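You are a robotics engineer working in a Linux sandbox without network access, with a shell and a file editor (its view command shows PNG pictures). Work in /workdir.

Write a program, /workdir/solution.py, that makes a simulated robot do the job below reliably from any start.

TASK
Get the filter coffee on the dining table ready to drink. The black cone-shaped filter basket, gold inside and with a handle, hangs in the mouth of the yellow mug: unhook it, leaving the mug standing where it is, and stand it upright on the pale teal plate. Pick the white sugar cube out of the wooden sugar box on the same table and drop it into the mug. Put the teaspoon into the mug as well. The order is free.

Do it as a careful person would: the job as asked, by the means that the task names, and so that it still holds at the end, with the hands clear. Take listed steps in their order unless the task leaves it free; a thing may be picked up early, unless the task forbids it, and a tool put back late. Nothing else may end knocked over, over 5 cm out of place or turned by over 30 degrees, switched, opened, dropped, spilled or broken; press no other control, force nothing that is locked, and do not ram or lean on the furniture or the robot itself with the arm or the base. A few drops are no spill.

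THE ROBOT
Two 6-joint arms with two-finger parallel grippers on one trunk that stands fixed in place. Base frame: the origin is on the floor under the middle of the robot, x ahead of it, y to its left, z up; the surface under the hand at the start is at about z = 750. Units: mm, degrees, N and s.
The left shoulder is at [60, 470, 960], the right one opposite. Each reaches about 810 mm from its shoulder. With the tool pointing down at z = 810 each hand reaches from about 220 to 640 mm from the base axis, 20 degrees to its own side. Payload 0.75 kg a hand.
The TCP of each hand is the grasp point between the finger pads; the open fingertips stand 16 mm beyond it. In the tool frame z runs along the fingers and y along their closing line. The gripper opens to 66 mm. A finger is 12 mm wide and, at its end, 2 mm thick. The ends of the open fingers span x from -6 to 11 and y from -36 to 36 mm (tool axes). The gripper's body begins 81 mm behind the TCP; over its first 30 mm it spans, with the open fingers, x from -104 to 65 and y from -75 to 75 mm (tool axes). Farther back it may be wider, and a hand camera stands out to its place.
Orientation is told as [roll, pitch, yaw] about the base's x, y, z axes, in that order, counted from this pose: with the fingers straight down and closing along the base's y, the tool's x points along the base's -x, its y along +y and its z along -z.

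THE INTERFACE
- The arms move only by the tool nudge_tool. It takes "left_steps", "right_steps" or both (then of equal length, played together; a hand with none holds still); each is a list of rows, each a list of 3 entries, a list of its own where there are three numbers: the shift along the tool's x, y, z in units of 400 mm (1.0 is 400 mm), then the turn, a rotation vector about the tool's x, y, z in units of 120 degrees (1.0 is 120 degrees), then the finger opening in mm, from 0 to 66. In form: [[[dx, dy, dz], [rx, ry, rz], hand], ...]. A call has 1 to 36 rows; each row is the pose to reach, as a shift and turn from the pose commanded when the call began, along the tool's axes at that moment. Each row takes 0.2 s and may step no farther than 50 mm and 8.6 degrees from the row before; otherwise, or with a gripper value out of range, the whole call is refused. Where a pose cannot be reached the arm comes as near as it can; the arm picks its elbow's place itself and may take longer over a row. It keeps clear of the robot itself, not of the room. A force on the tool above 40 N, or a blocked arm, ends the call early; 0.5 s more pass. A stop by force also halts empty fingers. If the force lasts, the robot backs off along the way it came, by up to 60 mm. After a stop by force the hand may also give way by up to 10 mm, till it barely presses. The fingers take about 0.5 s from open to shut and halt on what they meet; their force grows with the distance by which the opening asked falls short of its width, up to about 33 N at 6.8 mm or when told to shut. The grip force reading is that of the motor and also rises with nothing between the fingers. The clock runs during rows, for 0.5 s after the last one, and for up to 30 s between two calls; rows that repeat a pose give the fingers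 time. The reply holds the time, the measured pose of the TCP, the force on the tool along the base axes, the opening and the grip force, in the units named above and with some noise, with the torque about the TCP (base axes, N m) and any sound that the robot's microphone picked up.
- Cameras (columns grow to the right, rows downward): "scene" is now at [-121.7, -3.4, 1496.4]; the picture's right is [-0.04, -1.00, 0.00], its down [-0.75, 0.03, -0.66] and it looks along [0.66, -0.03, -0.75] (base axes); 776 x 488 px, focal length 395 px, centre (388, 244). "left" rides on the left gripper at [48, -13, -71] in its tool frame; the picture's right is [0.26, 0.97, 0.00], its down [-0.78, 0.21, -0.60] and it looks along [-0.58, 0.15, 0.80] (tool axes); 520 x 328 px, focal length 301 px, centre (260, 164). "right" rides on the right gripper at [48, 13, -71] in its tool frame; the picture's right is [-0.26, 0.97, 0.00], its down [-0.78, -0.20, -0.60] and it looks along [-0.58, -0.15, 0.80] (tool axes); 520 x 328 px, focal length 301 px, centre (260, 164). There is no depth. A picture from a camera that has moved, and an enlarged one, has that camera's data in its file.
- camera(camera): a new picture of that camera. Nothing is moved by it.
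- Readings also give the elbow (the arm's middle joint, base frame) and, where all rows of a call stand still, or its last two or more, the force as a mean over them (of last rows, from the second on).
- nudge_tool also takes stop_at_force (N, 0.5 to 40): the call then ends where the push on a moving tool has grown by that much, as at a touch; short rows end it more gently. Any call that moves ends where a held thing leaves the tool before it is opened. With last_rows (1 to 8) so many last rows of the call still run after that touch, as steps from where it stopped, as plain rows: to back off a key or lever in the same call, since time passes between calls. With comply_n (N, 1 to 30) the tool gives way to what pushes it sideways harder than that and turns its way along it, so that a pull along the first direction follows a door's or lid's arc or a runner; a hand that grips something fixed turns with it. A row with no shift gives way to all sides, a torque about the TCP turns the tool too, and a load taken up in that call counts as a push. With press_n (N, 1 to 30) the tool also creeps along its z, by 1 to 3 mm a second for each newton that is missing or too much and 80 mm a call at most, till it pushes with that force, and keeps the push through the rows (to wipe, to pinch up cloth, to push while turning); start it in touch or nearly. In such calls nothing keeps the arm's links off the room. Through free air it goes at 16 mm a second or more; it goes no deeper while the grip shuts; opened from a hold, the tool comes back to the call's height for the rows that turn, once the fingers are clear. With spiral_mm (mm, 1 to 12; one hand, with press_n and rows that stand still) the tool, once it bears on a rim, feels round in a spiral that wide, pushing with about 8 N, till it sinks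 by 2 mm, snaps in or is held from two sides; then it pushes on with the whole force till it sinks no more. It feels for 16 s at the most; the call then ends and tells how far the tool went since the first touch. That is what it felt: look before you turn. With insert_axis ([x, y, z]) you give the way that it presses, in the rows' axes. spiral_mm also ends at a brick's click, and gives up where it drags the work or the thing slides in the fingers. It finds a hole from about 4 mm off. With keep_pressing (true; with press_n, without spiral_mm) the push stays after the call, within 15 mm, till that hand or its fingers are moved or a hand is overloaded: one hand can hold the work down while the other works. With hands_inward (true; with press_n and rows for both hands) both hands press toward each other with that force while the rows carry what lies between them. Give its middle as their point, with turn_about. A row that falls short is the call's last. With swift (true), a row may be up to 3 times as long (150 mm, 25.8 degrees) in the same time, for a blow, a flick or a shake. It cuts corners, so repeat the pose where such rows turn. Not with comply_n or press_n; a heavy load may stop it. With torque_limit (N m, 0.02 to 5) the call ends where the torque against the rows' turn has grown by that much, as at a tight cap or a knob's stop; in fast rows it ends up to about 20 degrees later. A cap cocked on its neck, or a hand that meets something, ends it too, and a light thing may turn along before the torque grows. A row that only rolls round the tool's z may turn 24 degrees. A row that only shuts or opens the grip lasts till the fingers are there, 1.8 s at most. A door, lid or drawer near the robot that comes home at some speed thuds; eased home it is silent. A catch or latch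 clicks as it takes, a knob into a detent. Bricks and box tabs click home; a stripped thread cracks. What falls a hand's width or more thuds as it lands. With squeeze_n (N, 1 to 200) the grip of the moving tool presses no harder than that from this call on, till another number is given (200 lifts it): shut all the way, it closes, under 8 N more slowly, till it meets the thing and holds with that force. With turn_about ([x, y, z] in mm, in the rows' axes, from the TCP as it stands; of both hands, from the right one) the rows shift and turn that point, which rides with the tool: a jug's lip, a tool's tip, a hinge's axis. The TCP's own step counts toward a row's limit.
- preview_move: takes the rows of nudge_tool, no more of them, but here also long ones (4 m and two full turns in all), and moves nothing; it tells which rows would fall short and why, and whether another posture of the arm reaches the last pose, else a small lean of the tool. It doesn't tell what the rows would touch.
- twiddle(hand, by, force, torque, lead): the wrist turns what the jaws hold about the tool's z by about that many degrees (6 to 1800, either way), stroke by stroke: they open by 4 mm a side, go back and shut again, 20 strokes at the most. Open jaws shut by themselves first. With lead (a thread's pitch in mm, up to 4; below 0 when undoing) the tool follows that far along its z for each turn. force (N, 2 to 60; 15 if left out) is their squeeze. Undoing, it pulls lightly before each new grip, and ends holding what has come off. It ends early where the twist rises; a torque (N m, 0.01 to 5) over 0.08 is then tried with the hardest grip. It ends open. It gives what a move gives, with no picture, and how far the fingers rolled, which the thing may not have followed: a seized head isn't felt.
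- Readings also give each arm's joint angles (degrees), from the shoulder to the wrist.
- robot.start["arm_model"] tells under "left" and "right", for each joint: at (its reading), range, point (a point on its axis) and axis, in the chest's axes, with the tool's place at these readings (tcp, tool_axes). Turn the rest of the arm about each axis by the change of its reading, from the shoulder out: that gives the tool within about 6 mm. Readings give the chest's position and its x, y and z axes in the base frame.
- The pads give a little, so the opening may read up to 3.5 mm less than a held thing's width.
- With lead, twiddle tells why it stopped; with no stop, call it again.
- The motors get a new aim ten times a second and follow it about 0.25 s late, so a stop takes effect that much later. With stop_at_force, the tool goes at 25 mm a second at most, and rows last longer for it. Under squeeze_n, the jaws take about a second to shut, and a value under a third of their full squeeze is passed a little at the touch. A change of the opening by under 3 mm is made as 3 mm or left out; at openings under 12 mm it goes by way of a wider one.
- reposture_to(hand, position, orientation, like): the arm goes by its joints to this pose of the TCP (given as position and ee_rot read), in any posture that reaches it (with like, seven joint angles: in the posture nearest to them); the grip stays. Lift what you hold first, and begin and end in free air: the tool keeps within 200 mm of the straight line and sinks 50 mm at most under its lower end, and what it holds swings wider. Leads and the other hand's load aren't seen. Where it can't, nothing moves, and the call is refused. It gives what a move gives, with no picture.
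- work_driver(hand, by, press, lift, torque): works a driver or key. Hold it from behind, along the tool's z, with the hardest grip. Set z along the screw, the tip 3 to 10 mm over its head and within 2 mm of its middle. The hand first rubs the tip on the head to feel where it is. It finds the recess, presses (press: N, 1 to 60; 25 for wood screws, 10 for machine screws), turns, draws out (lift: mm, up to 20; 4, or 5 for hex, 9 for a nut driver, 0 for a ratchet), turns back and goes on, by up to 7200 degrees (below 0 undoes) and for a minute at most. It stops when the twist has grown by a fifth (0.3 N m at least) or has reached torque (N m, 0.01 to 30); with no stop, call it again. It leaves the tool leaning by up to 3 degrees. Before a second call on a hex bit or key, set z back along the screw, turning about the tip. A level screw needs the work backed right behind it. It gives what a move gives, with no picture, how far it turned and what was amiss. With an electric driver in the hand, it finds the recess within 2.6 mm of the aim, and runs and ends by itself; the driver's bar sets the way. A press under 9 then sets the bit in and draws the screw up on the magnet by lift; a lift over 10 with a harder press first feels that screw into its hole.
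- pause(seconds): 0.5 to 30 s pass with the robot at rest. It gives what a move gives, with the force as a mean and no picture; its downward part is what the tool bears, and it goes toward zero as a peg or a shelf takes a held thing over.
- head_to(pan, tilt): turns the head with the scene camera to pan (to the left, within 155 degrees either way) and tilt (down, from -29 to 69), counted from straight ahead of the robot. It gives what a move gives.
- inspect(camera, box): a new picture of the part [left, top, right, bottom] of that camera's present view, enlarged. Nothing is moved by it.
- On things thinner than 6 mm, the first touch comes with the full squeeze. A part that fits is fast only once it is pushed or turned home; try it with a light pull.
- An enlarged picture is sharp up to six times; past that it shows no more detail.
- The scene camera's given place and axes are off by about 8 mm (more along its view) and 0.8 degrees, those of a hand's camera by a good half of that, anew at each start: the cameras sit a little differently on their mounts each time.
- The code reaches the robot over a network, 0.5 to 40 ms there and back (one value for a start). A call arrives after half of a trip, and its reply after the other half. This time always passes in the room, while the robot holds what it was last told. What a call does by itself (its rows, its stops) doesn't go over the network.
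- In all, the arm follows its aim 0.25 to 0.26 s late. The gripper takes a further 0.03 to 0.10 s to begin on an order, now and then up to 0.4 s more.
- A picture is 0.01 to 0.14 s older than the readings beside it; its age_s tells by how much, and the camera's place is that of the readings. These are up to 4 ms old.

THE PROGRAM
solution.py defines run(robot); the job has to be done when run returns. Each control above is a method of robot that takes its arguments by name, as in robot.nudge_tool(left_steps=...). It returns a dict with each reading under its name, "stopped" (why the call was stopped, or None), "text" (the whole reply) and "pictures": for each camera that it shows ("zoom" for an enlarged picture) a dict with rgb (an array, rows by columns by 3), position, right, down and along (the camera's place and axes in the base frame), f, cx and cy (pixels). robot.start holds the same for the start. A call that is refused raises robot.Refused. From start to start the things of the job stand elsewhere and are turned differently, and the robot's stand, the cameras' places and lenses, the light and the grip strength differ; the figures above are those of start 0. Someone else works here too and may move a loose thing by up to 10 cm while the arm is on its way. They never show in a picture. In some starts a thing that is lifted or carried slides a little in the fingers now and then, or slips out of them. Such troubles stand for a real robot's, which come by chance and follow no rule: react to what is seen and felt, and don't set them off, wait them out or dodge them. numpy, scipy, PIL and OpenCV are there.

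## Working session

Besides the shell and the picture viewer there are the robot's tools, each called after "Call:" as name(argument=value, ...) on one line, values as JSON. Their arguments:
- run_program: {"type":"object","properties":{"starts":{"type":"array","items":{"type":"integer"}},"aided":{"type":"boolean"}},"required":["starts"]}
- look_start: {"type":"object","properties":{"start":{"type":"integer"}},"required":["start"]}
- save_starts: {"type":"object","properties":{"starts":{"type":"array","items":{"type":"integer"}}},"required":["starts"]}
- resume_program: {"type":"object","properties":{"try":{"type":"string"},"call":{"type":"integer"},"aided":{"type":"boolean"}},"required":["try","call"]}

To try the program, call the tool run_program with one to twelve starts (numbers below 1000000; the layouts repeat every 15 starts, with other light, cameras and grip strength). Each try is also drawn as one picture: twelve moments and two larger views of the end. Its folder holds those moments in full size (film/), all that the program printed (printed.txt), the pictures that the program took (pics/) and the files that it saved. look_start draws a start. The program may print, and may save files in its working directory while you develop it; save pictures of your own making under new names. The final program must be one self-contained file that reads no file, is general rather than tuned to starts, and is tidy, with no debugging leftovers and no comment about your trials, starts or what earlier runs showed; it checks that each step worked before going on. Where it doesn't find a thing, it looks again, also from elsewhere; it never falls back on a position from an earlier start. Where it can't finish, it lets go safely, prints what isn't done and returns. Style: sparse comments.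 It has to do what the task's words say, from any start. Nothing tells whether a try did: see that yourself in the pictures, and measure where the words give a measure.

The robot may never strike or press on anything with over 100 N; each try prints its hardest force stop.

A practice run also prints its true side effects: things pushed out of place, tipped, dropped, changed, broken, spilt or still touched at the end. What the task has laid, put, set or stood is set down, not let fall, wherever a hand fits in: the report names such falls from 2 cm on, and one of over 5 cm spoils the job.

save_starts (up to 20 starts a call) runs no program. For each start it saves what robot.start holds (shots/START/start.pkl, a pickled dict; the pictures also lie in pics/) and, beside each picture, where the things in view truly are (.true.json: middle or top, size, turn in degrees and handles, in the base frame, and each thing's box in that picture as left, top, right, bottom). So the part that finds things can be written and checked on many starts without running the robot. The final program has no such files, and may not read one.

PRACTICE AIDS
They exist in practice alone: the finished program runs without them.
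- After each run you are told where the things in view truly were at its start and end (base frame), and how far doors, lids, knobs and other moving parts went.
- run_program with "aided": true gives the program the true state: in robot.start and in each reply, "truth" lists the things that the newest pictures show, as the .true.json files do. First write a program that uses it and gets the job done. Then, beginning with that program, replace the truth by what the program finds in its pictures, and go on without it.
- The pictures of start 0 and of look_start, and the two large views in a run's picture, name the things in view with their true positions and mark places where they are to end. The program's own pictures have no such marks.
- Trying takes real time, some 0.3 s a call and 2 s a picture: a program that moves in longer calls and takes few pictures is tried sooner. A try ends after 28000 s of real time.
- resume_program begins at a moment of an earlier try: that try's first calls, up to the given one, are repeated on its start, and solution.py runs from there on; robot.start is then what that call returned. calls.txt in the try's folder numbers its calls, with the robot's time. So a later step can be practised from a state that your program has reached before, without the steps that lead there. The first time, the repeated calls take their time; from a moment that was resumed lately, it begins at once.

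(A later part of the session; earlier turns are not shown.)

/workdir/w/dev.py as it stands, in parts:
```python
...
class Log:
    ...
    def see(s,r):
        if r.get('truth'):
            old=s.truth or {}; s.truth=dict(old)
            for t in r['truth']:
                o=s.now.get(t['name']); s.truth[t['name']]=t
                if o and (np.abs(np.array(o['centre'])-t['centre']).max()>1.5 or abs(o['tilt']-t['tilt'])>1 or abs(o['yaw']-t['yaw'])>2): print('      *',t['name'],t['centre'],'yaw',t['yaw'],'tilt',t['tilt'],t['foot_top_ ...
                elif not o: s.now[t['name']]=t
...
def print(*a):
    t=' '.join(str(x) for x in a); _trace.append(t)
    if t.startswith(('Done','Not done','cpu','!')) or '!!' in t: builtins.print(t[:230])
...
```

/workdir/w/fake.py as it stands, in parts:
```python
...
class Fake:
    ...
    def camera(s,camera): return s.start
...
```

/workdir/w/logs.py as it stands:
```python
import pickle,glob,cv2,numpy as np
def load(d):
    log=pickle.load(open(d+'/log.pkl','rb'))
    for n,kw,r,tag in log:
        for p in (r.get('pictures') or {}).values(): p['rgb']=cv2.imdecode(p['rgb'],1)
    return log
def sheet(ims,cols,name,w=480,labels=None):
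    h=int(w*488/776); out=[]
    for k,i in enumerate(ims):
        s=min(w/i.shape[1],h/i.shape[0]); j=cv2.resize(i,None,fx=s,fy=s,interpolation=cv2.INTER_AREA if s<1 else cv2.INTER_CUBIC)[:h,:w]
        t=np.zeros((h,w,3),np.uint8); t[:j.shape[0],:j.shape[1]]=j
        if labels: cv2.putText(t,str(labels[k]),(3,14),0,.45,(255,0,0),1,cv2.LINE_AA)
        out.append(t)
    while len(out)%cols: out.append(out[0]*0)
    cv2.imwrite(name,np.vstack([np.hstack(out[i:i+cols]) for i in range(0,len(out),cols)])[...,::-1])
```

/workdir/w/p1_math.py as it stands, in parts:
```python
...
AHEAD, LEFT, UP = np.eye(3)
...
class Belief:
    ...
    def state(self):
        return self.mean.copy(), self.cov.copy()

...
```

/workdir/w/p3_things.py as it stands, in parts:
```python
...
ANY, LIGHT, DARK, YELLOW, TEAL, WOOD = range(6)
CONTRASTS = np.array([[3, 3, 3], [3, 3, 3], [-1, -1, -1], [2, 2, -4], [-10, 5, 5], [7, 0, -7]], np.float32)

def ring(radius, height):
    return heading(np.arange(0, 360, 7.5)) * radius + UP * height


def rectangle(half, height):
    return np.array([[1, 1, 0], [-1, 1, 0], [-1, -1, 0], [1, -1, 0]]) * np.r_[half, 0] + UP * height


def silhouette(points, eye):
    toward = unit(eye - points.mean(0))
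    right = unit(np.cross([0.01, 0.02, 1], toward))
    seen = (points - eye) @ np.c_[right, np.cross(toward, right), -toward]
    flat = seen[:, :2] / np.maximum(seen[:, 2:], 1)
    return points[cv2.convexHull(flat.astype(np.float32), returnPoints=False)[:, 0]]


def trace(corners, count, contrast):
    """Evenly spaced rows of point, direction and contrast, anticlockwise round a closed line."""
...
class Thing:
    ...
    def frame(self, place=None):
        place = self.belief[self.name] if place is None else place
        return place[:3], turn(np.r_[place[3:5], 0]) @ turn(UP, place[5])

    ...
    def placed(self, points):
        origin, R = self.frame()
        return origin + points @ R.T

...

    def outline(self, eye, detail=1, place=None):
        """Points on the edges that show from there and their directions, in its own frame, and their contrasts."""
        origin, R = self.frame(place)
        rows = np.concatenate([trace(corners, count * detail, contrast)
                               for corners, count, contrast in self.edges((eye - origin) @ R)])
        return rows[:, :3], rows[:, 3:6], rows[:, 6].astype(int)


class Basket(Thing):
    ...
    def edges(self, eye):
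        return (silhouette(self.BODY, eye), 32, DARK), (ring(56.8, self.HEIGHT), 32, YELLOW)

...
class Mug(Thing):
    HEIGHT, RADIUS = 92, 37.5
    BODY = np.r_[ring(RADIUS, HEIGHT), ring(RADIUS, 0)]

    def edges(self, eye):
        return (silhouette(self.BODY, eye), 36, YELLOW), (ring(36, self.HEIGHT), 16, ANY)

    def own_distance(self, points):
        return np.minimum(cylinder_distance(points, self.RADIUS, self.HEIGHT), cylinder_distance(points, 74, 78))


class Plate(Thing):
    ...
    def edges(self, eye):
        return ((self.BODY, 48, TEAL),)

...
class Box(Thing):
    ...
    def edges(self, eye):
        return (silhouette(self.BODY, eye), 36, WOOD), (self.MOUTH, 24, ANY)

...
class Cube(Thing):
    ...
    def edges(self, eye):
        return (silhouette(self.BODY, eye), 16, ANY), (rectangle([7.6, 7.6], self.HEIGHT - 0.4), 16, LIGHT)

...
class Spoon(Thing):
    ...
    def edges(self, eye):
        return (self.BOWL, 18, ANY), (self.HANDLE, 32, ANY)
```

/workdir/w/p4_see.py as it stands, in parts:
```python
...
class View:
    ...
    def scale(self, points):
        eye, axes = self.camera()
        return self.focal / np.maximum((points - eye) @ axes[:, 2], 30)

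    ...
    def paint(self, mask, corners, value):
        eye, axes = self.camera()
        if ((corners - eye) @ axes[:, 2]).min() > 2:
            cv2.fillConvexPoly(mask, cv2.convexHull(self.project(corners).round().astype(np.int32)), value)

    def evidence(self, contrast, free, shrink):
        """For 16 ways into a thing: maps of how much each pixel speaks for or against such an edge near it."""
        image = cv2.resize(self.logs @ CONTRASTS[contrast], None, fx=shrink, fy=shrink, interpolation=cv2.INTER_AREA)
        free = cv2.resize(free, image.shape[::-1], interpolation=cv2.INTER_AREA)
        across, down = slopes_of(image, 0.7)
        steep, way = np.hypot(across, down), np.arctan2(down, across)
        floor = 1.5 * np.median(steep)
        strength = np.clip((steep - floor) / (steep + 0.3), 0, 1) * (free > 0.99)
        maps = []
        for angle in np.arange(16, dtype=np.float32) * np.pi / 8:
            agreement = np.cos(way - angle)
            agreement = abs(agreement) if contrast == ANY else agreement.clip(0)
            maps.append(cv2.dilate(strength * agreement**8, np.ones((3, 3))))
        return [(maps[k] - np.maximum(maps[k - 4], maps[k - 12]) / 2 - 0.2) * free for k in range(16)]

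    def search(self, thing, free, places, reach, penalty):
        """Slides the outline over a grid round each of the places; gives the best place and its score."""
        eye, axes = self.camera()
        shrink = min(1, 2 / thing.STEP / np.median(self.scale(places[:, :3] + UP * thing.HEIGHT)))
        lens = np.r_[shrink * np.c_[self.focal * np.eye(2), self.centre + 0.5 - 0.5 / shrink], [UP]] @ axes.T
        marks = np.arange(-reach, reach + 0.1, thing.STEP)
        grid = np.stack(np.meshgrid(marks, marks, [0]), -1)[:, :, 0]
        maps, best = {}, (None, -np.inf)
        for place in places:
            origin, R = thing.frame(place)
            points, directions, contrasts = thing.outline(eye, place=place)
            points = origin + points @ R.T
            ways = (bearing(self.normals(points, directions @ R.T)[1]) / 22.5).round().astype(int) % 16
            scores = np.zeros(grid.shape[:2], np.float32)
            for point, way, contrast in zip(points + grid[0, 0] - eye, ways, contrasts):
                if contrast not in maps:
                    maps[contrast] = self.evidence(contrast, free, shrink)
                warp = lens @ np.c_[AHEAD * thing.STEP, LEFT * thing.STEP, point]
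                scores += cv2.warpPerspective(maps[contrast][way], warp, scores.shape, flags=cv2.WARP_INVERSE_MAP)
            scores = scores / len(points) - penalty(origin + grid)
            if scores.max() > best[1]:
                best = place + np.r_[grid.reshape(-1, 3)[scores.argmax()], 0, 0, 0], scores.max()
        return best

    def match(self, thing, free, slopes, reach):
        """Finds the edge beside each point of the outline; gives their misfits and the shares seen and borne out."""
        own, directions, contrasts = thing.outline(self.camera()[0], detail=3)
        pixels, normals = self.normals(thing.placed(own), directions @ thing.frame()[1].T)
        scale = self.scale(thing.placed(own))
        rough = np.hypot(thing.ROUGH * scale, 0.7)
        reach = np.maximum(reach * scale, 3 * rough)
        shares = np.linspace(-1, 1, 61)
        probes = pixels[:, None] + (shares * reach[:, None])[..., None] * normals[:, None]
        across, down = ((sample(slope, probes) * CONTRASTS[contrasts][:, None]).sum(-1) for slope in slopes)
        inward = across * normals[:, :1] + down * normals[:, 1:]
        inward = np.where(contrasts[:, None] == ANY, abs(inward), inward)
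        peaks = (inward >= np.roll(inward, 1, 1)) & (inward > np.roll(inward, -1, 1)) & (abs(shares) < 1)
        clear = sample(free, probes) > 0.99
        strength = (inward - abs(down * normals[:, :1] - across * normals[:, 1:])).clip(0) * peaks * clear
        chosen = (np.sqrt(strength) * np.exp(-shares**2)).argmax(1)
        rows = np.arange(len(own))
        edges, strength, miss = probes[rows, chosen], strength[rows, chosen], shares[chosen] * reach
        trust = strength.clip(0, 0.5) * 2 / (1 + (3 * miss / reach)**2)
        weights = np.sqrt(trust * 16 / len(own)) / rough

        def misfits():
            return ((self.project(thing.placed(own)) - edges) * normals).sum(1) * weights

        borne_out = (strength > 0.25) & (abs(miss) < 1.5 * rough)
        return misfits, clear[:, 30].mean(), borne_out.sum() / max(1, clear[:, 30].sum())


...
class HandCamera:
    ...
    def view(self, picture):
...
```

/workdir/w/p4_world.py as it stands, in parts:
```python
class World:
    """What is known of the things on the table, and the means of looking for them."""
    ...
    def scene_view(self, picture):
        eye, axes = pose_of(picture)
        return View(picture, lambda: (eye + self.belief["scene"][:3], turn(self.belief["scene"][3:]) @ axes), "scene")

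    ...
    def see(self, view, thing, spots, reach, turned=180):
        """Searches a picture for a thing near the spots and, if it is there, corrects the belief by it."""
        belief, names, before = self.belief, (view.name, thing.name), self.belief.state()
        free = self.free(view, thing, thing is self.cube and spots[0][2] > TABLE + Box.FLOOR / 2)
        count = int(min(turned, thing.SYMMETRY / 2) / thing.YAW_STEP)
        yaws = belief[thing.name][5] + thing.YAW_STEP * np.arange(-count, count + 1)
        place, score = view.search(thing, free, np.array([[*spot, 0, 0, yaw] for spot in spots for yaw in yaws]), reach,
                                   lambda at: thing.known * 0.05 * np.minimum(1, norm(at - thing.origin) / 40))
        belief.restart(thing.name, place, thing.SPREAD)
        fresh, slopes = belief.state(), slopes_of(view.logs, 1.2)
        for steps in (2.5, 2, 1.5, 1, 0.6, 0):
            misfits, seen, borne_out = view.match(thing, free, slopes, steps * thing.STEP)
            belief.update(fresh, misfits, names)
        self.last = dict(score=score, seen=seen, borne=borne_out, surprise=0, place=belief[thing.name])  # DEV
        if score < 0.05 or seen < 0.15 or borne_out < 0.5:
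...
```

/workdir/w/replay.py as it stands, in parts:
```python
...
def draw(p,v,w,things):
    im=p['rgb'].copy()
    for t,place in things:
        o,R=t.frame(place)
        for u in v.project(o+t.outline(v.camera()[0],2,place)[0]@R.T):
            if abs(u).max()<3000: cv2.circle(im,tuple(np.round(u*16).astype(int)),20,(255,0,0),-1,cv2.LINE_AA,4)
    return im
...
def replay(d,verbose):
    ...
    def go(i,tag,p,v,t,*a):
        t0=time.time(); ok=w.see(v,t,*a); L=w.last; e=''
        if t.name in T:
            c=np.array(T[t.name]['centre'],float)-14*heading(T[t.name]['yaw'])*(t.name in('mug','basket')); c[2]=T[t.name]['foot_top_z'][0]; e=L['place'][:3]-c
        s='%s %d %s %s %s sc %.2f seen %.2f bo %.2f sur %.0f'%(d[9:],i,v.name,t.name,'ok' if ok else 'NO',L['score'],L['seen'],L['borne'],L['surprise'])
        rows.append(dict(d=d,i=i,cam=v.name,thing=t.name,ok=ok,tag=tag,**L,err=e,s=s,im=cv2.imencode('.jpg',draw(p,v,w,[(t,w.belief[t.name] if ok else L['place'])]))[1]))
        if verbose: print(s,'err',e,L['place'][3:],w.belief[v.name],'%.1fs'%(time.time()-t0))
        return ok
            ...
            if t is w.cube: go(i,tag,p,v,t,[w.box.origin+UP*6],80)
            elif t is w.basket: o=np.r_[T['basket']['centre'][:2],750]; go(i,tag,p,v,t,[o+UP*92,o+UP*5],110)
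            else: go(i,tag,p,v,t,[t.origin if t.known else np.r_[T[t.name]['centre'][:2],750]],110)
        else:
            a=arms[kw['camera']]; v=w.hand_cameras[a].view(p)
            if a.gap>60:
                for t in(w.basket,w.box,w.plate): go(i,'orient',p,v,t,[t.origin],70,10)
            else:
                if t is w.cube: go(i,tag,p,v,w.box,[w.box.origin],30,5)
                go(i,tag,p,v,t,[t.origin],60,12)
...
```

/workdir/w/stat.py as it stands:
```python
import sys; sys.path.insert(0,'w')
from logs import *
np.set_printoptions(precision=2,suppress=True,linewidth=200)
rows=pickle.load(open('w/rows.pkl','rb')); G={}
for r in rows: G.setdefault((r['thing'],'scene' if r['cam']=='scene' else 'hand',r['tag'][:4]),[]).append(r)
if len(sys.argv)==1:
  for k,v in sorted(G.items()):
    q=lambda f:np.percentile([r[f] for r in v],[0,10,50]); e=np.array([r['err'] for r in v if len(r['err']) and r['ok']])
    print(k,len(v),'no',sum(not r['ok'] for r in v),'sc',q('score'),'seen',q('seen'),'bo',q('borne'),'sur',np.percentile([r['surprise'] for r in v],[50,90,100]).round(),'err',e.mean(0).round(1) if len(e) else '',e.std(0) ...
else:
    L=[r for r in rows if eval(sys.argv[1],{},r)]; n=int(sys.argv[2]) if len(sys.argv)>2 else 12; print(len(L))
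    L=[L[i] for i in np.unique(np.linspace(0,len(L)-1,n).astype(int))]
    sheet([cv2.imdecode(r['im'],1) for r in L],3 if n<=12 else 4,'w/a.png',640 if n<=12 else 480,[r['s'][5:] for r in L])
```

View /workdir/w/a.png

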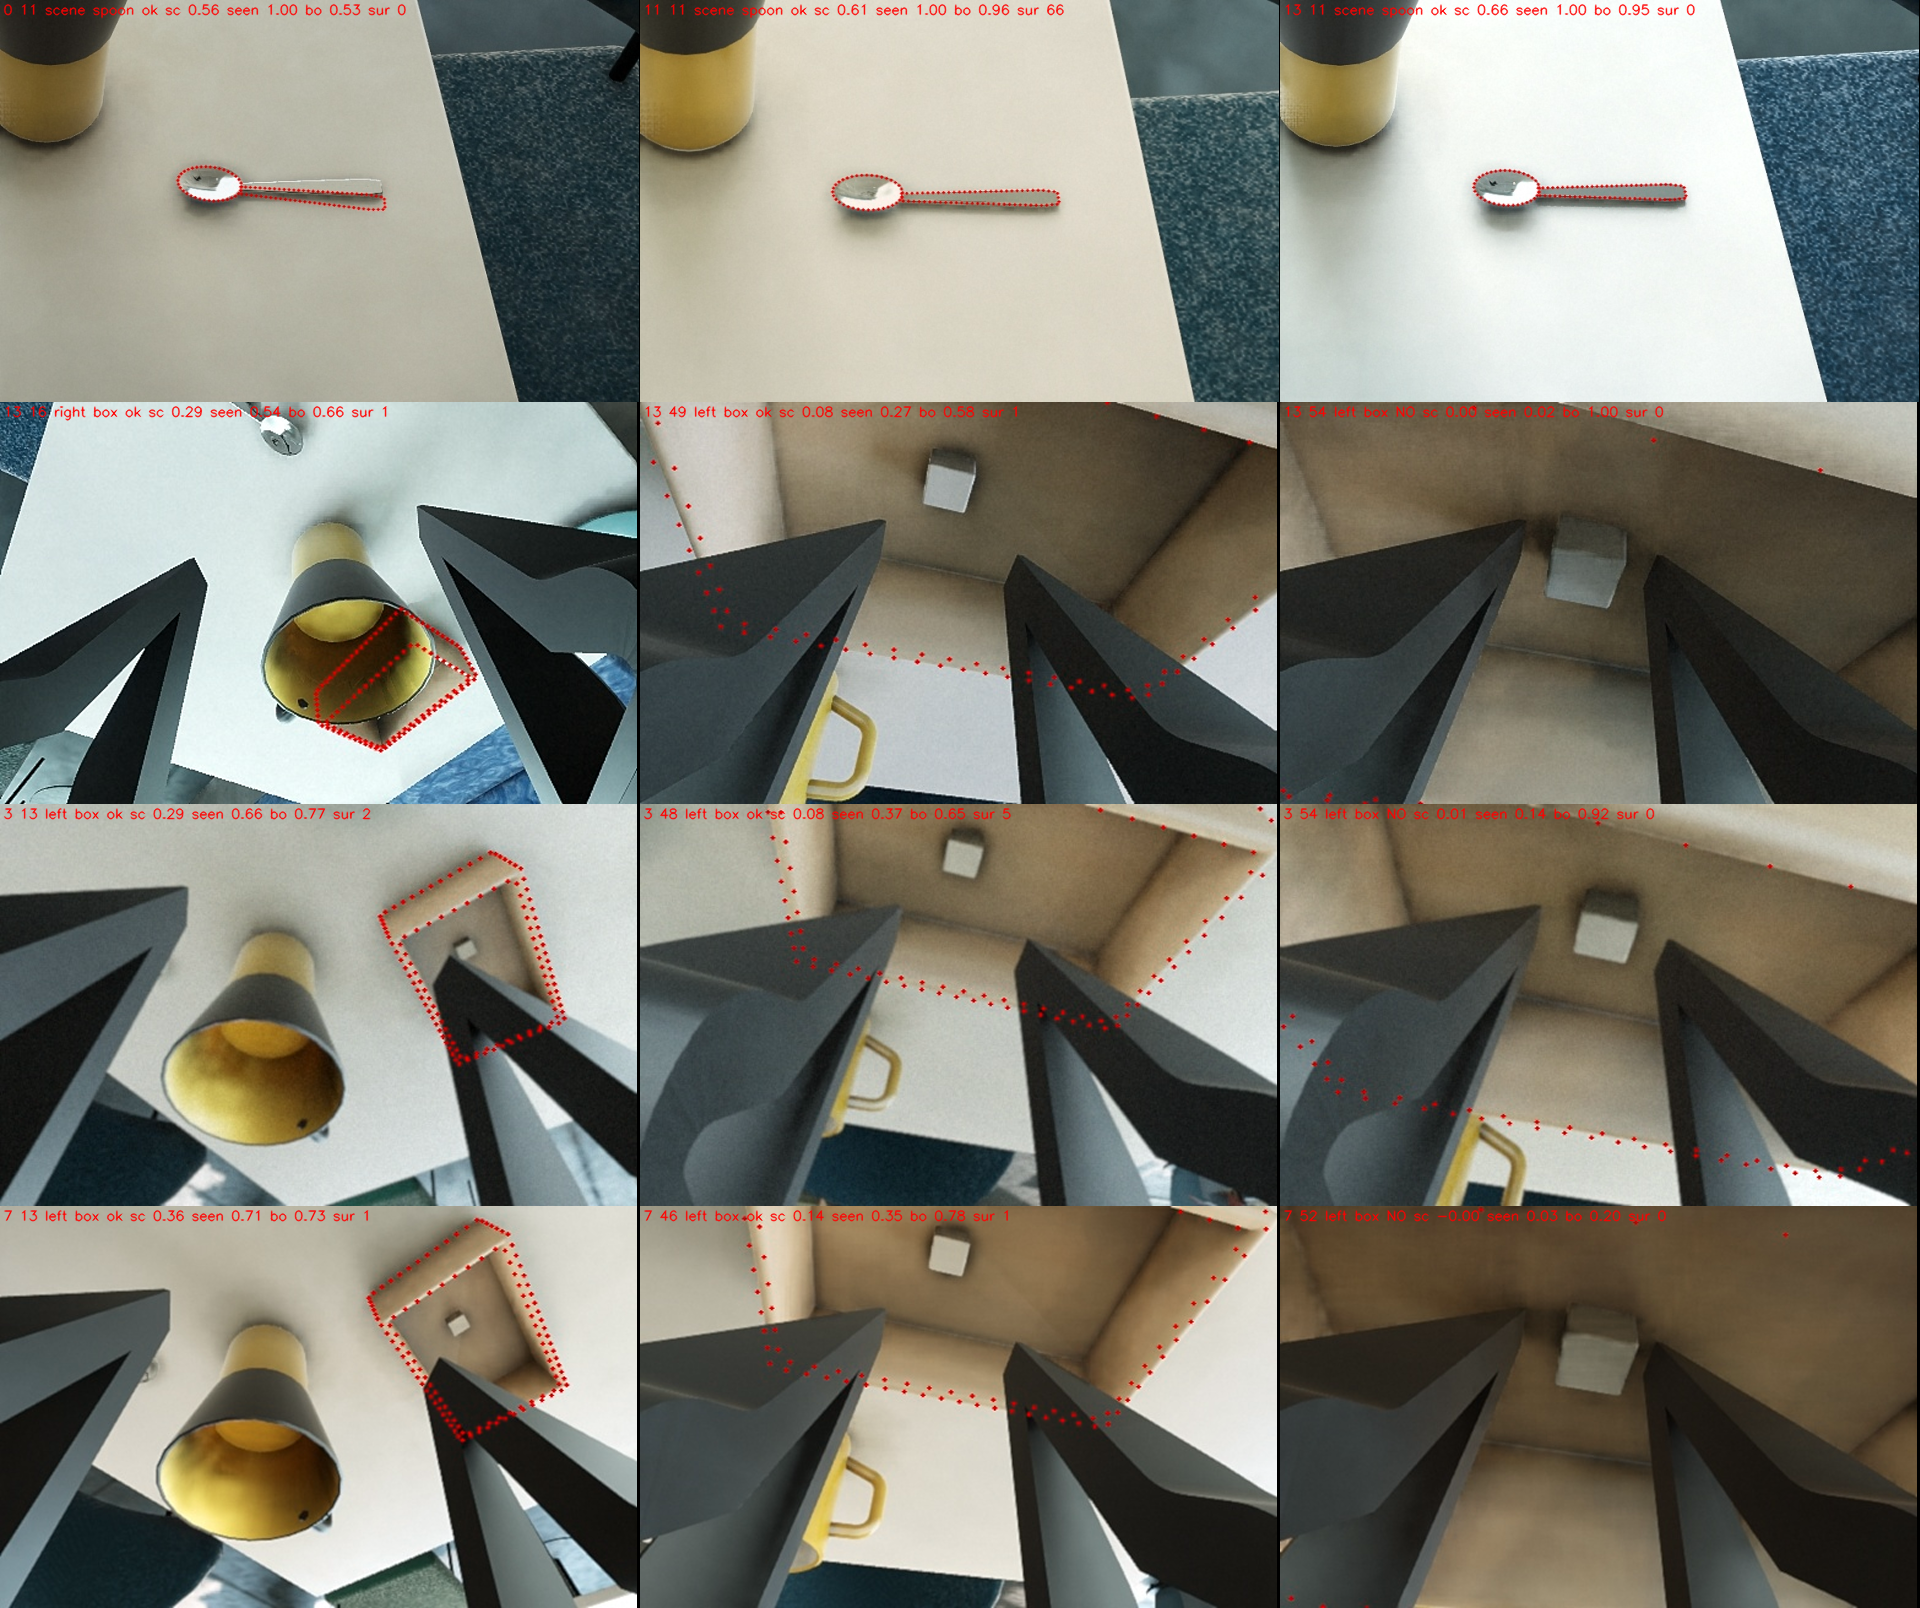

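```bash
cd /workdir; python - <<'E'
s=open('w/p3_things.py').read()
s=s.replace('''    def outline(self, eye, detail=1, place=None):
        """Points on the edges that show from there and their directions, in its own frame, and their contrasts."""
        origin, R = self.frame(place)
        rows = np.concatenate([trace(corners, count * detail, contrast)
                               for corners, count, contrast in self.edges((eye - origin) @ R)])
''','''    def outline(self, eye, place=None, every=1):
        """Points on the edges that show from there and their directions, in its own frame, and their contrasts."""
        origin, R = self.frame(place)
        rows = np.concatenate(self.edges((eye - origin) @ R))[every // 2::every]
''')
s=s.replace("return (silhouette(self.BODY, eye), 32, DARK), (ring(56.8, self.HEIGHT), 32, YELLOW)","return trace(silhouette(self.BODY, eye), 84, DARK), trace(ring(56.8, self.HEIGHT), 108, YELLOW)")
s=s.replace("return (silhouette(self.BODY, eye), 36, YELLOW), (ring(36, self.HEIGHT), 16, ANY)","return trace(silhouette(self.BODY, eye), 108, YELLOW), trace(ring(36, self.HEIGHT), 48, ANY)")
s=s.replace("return ((self.BODY, 48, TEAL),)","return [trace(self.BODY, 144, TEAL)]")
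s=s.replace("        return (silhouette(self.BODY, eye), 36, WOOD), (self.MOUTH, 24, ANY)","""        mouth = trace(self.MOUTH, 72, ANY)
        overhanging = np.cross(mouth[:, 3:6], eye - mouth[:, :3])[:, 2] < 0
        return trace(silhouette(self.BODY, eye), 108, WOOD), mouth[overhanging]""")
s=s.replace("return (silhouette(self.BODY, eye), 16, ANY), (rectangle([7.6, 7.6], self.HEIGHT - 0.4), 16, LIGHT)","return trace(silhouette(self.BODY, eye), 48, ANY), trace(rectangle([7.6, 7.6], self.HEIGHT - 0.4), 48, LIGHT)")
s=s.replace("return (self.BOWL, 18, ANY), (self.HANDLE, 32, ANY)","return trace(self.BOWL, 54, ANY), trace(self.HANDLE, 96, ANY)")
open('w/p3_things.py','w').write(s)
s=open('w/p4_see.py').read()
s=s.replace("thing.outline(eye, place=place)","thing.outline(eye, place, every=3)").replace("thing.outline(self.camera()[0], detail=3)","thing.outline(self.camera()[0])")
s=s.replace("shrink = min(1, 2 / thing.STEP / np.median(self.scale(places[:, :3] + UP * thing.HEIGHT)))","pitch = thing.STEP * np.median(self.scale(places[:, :3] + UP * thing.HEIGHT))\n        shrink = min(1, 4 / pitch)")
s=s.replace("def evidence(self, contrast, free, shrink):","def evidence(self, contrast, free, shrink, width):").replace("np.ones((3, 3))","np.ones((width, width))").replace("self.evidence(contrast, free, shrink)","self.evidence(contrast, free, shrink, 5 if pitch > 3 else 3)")
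s=s.replace('''            agreement = abs(agreement) if contrast == ANY else agreement.clip(0)
            maps.append(cv2.dilate(strength * agreement**8, np.ones((width, width))))''','''            agreement = agreement * (agreement if contrast == ANY else agreement.clip(0))
            maps.append(cv2.dilate(strength * np.square(agreement**2), np.ones((width, width))))''')
open('w/p4_see.py','w').write(s)
s=open('w/p4_world.py').read()
s=s.replace('''        place, score = view.search(thing, free, np.array([[*spot, 0, 0, yaw] for spot in spots for yaw in yaws]), reach,''','''        lean = belief[thing.name][3:5] * (turned < 180)
        place, score = view.search(thing, free, np.array([[*spot, *lean, yaw] for spot in spots for yaw in yaws]), reach,''')
open('w/p4_world.py','w').write(s)
s=open('w/replay.py').read()
s=s.replace("t.outline(v.camera()[0],2,place)","t.outline(v.camera()[0],place,2)").replace("if t is w.cube: go(i,tag,p,v,w.box,","if t is w.cube and a.read[0][2]>830: go(i,tag,p,v,w.box,")
open('w/replay.py','w').write(s)
E
time python w/replay.py > /dev/null; python w/stat.py; python w/stat.py "(not ok and thing not in ('plate',)) or surprise>25 or (ok and borne<.6)" 20
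```

```text
('basket', 'hand', 'look') 45 no 0 sc [0.1  0.13 0.22] seen [0.24 0.29 0.39] bo [0.67 0.73 0.94] sur [ 1.  4. 11.] err [-0.8 -2.3  0.3] [4.8 3.1 2.3] yaw 0.0
('basket', 'hand', 'orie') 28 no 0 sc [0.28 0.32 0.49] seen [1. 1. 1.] bo [0.8  0.86 0.91] sur [2. 4. 8.] err [-2.  -1.6 -0.6] [5.5 5.2 0.7] yaw 0.0
('basket', 'scene', 'find') 43 no 0 sc [0.38 0.5  0.62] seen [1. 1. 1.] bo [0.81 0.88 0.99] sur [   0.    1. 2296.] err [-0.9 -3.2 -0.4] [5.3 5.2 1.1] yaw 0.0
('basket', 'scene', 'tabl') 14 no 0 sc [0.48 0.55 0.6 ] seen [1. 1. 1.] bo [0.98 0.98 0.99] sur [0. 0. 0.] err [ 1.1 -2.5 -0.1] [7.5 9.7 0.6] yaw 0.0
('box', 'hand', 'look') 14 no 0 sc [0.07 0.11 0.15] seen [0.23 0.29 0.34] bo [0.56 0.85 0.98] sur [ 3.  6. 22.] err [-0.5 -1.6 -0.1] [5.1 3.7 0.1] yaw 0.0
('box', 'hand', 'orie') 28 no 0 sc [0.13 0.16 0.27] seen [0.22 0.31 0.5 ] bo [0.61 0.71 0.93] sur [1. 4. 9.] err [-2.1 -2.1 -0.1] [3.5 4.9 0. ] yaw 0.2
('box', 'scene', 'find') 34 no 0 sc [0.42 0.42 0.54] seen [0.81 0.81 1.  ] bo [0.87 0.94 0.99] sur [0. 2. 7.] err [-1.9 -2.8 -0. ] [4.9 4.7 0.1] yaw -0.4
('box', 'scene', 'tabl') 14 no 0 sc [0.48 0.49 0.53] seen [1. 1. 1.] bo [0.71 0.75 0.84] sur [0. 0. 0.] err [-3.8 -3.5 -0.1] [8.8 8.  0. ] yaw -0.2
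('cube', 'hand', 'look') 52 no 1 sc [0.02 0.45 0.52] seen [0.33 0.91 1.  ] bo [0.66 0.8  0.88] sur [  1.   3. 996.] err [-0.1 -2.8  0. ] [2.  3.3 0.1] yaw 0.3
('cube', 'scene', 'find') 34 no 3 sc [-0.01  0.48  0.54] seen [0.18 1.   1.  ] bo [0.   0.82 0.88] sur [   0.    0. 6010.] err [-2.1 -4.2 -0. ] [5.4 6.1 0.1] yaw 0.9
('mug', 'scene', 'find') 79 no 0 sc [0.32 0.38 0.41] seen [1. 1. 1.] bo [0.56 0.64 0.69] sur [-0.  0.  1.] err [-0.9 -1.5 -0. ] [1.9 2.3 0. ] yaw -1.2
('plate', 'hand', 'orie') 28 no 16 sc [-0.04 -0.    0.07] seen [0.   0.   0.14] bo [0.   0.   0.98] sur [0. 1. 7.] err [-0.2 -2.7  0.1] [4.2 2.9 0. ] yaw -0.3
('plate', 'scene', 'find') 57 no 0 sc [0.15 0.24 0.36] seen [0.76 1.   1.  ] bo [0.5  0.67 0.78] sur [0. 1. 2.] err [-1.1 -3.1  0.1] [4.3 4.2 0.1] yaw -0.6
('plate', 'scene', 'tabl') 14 no 0 sc [0.24 0.35 0.42] seen [1. 1. 1.] bo [0.77 0.9  0.97] sur [0. 0. 0.] err [-5.5 -6.4  0. ] [7.6 8.  0. ] yaw -0.5
('spoon', 'hand', 'look') 50 no 2 sc [0.01 0.15 0.19] seen [0.13 0.31 0.38] bo [0.51 0.92 0.97] sur [ 1.  9. 24.] err [-1.   2.1 -0. ] [3.3 2.8 0.1] yaw 89.6
('spoon', 'scene', 'find') 34 no 3 sc [-0.01  0.5   0.58] seen [0.27 1.   1.  ] bo [0.26 0.9  0.96] sur [   0.   97. 6721.] err [-1.3 -1.6 -0. ] [5.5 5.7 0. ] yaw 89.8
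('spoon', 'scene', 'tabl') 14 no 0 sc [0.45 0.49 0.54] seen [1. 1. 1.] bo [0.7  0.73 0.8 ] sur [0. 0. 0.] err [-2.2 -4.7 -0. ] [6.4 8.4 0. ] yaw 89.3
25
real	2m16.151s
user	2m26.171s
sys	0m3.120s
```

View /workdir/w/a.png

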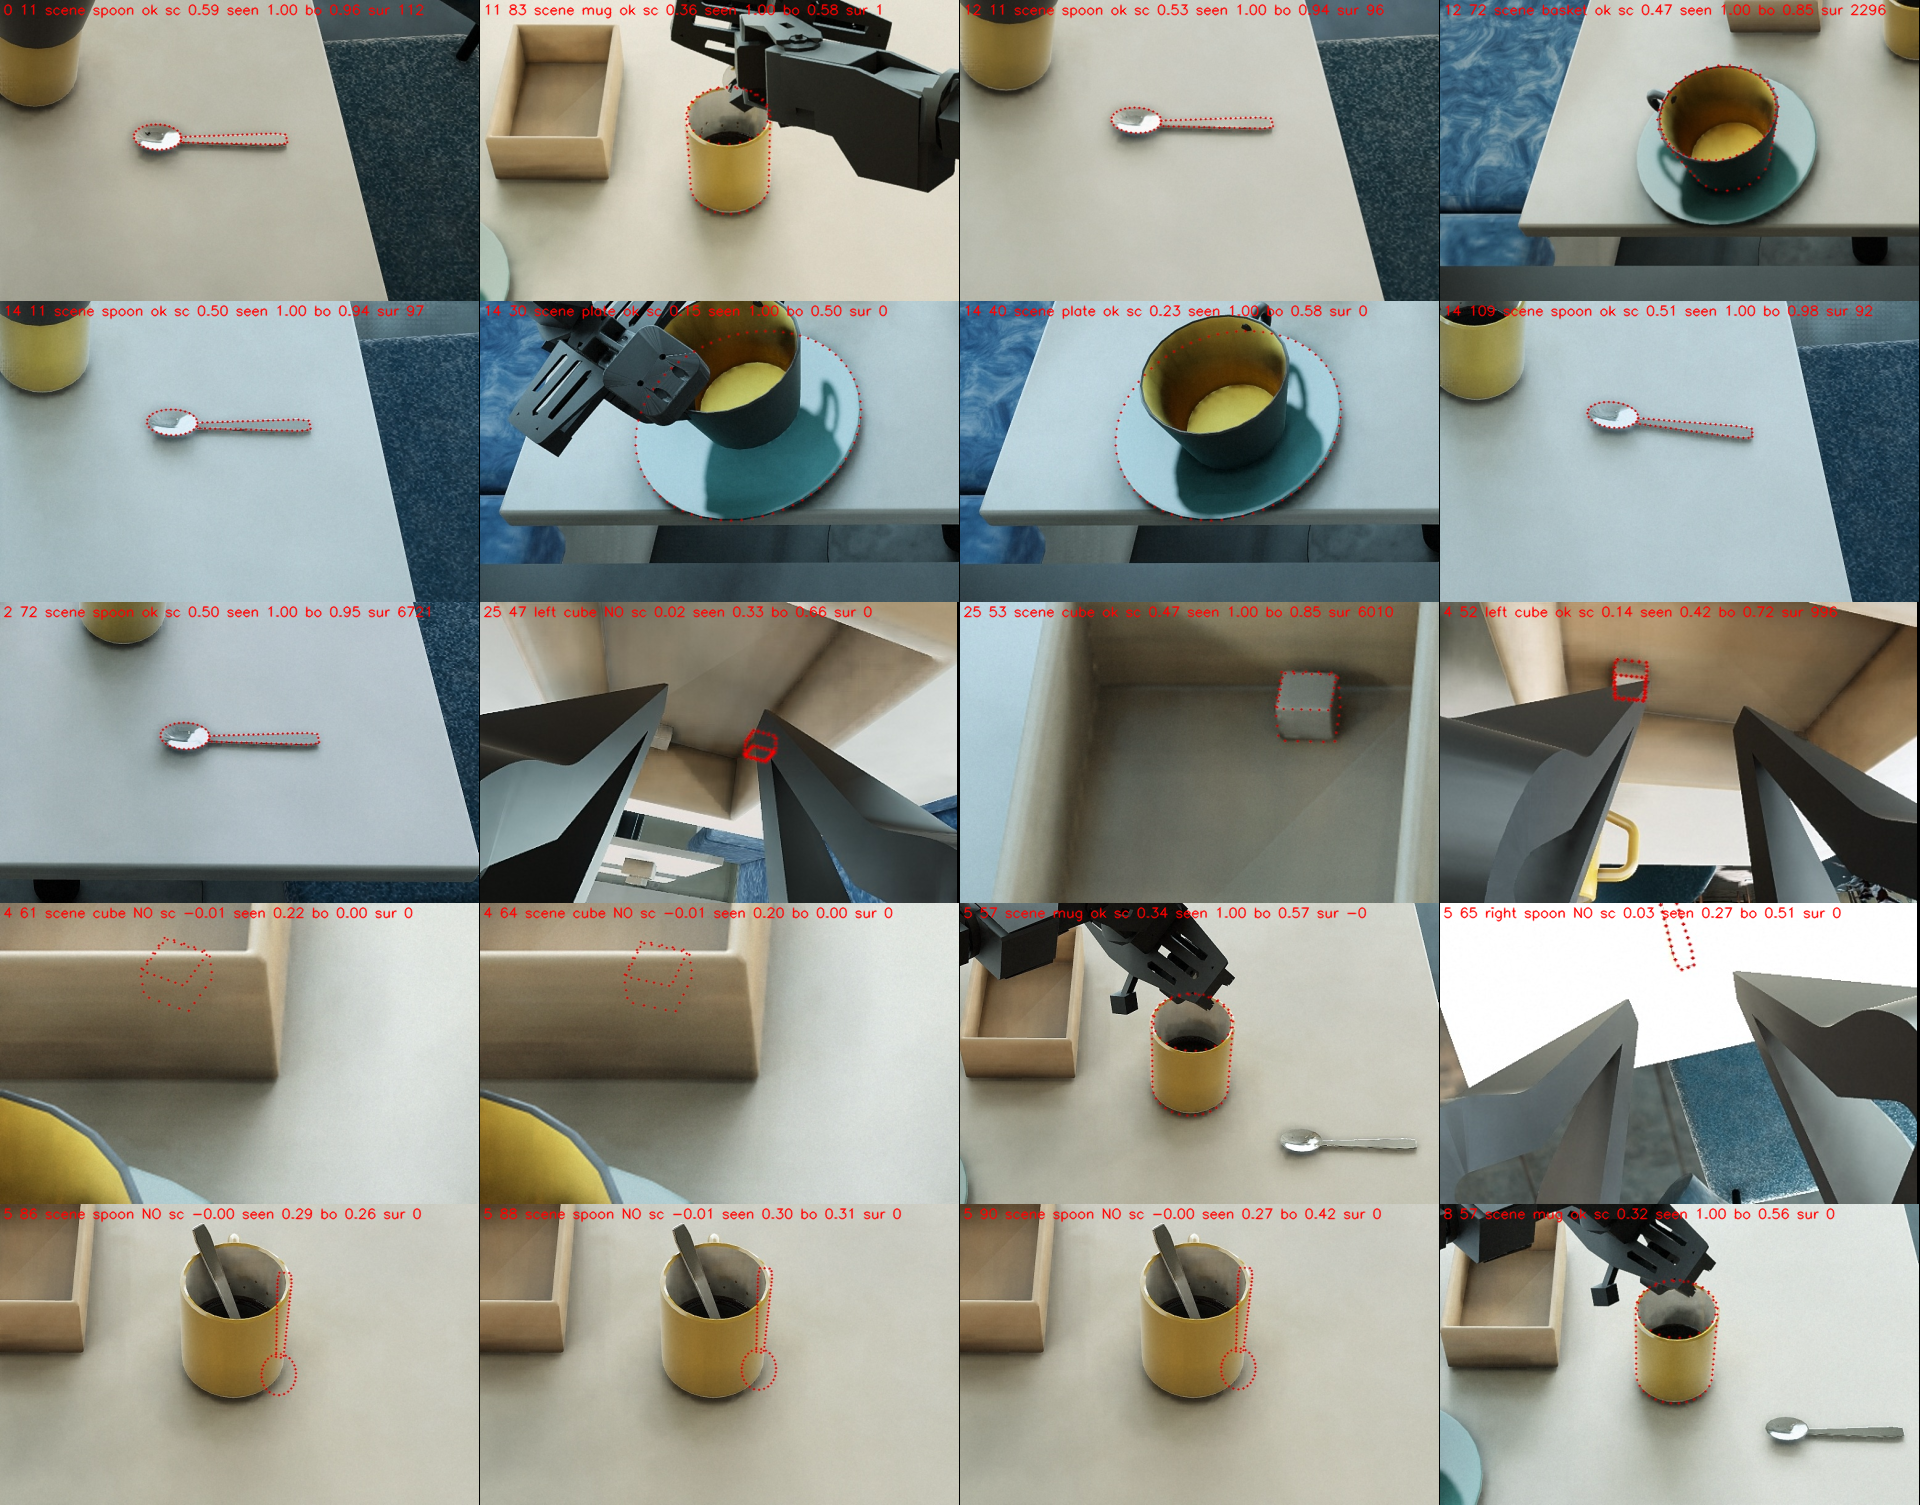

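```bash
cd /workdir; sed -i 's/\[-10, 5, 5\]/[-16, 8, 8]/' w/p3_things.py; sed -i 's/BODY = np.r_\[ring(RADIUS, HEIGHT), ring(RADIUS, 0)\]/BODY = np.r_[ring(RADIUS, HEIGHT - 1), ring(RADIUS, 3)]/' w/p3_things.py
cat > w/t10.py <<'E'
exec(open('w/replay.py').read().split("if __name__")[0])
for d in sorted(glob.glob('runs/00[67]_*'))[::2]:
    log=load(d)
    class Rb: start=log[0][2]
    w=World(Rb); p=[r for n,kw,r,tag in log if tag=='table'][0]['pictures']['zoom']; v=w.scene_view(p)
    w.see(v,w.basket,np.r_[w.TILES+UP*92,w.TILES+UP*5],w.TILE)
    for t in(w.plate,w.box,w.spoon): w.see(v,t,w.TILES,w.TILE)
    w.belief['mug']=w.belief['basket']*[1,1,0,0,0,0]+[0,0,750,0,0,0]; w.mug.known=True; out=[]
    for t in(w.basket,w.mug,w.plate,w.box,w.spoon,w.cube):
        v=w.scene_view(p); st=w.belief.state(); k=t.known
        if k: v.paint(v.open,t.placed(t.BODY*1.1),0)
        t.known=False; ok=w.see(v,t,np.r_[w.TILES+UP*92,w.TILES+UP*5] if t is w.basket else w.TILES,w.TILE); L=w.last
        s='%s %.2f/%.2f/%.2f'%(t.name,L['score'],L['seen'],L['borne']); out.append(s)
        rows.append(dict(s='     '+s,ok=ok,im=cv2.imencode('.jpg',draw(p,v,w,[(t,L['place'])]))[1]))
        w.belief.mean,w.belief.cov=st; t.known=k
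    print(d[9:],*out)
pickle.dump(rows,open('w/rows.pkl','wb'))
E
python w/t10.py; python w/stat.py ok 12
```

```text
start0 basket 0.01/0.17/0.19 mug 0.02/1.00/0.23 plate 0.10/0.62/0.35 box 0.10/1.00/0.24 spoon 0.42/1.00/0.41 cube 0.23/1.00/0.52
start11 basket 0.00/0.11/0.14 mug 0.00/0.42/0.20 plate 0.09/0.81/0.30 box 0.12/1.00/0.35 spoon 0.41/1.00/0.39 cube 0.27/1.00/0.56
start13 basket 0.03/0.69/0.14 mug 0.04/1.00/0.26 plate 0.14/0.66/0.46 box 0.13/0.64/0.47 spoon 0.41/1.00/0.35 cube 0.30/1.00/0.55
start2 basket 0.02/0.10/0.30 mug 0.03/1.00/0.27 plate 0.15/0.67/0.35 box 0.11/1.00/0.40 spoon 0.45/1.00/0.50 cube 0.27/1.00/0.74
start3 basket 0.01/1.00/0.22 mug 0.02/1.00/0.21 plate 0.08/0.84/0.34 box 0.10/1.00/0.35 spoon 0.40/1.00/0.39 cube 0.24/1.00/0.51
start5 basket 0.00/0.19/0.19 mug 0.04/1.00/0.26 plate 0.12/0.64/0.24 box 0.13/1.00/0.33 spoon 0.43/1.00/0.63 cube 0.26/1.00/0.69
start8 basket 0.01/0.17/0.25 mug 0.03/1.00/0.23 plate 0.07/0.75/0.27 box 0.10/1.00/0.36 spoon 0.41/1.00/0.53 cube 0.24/1.00/0.56Traceback (most recent call last):
  File "/workdir/w/stat.py", line 5, in <module>
    for r in rows: G.setdefault((r['thing'],'scene' if r['cam']=='scene' else 'hand',r['tag'][:4]),[]).append(r)
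                                 ~^^^^^^^^^
KeyError: 'thing'
```

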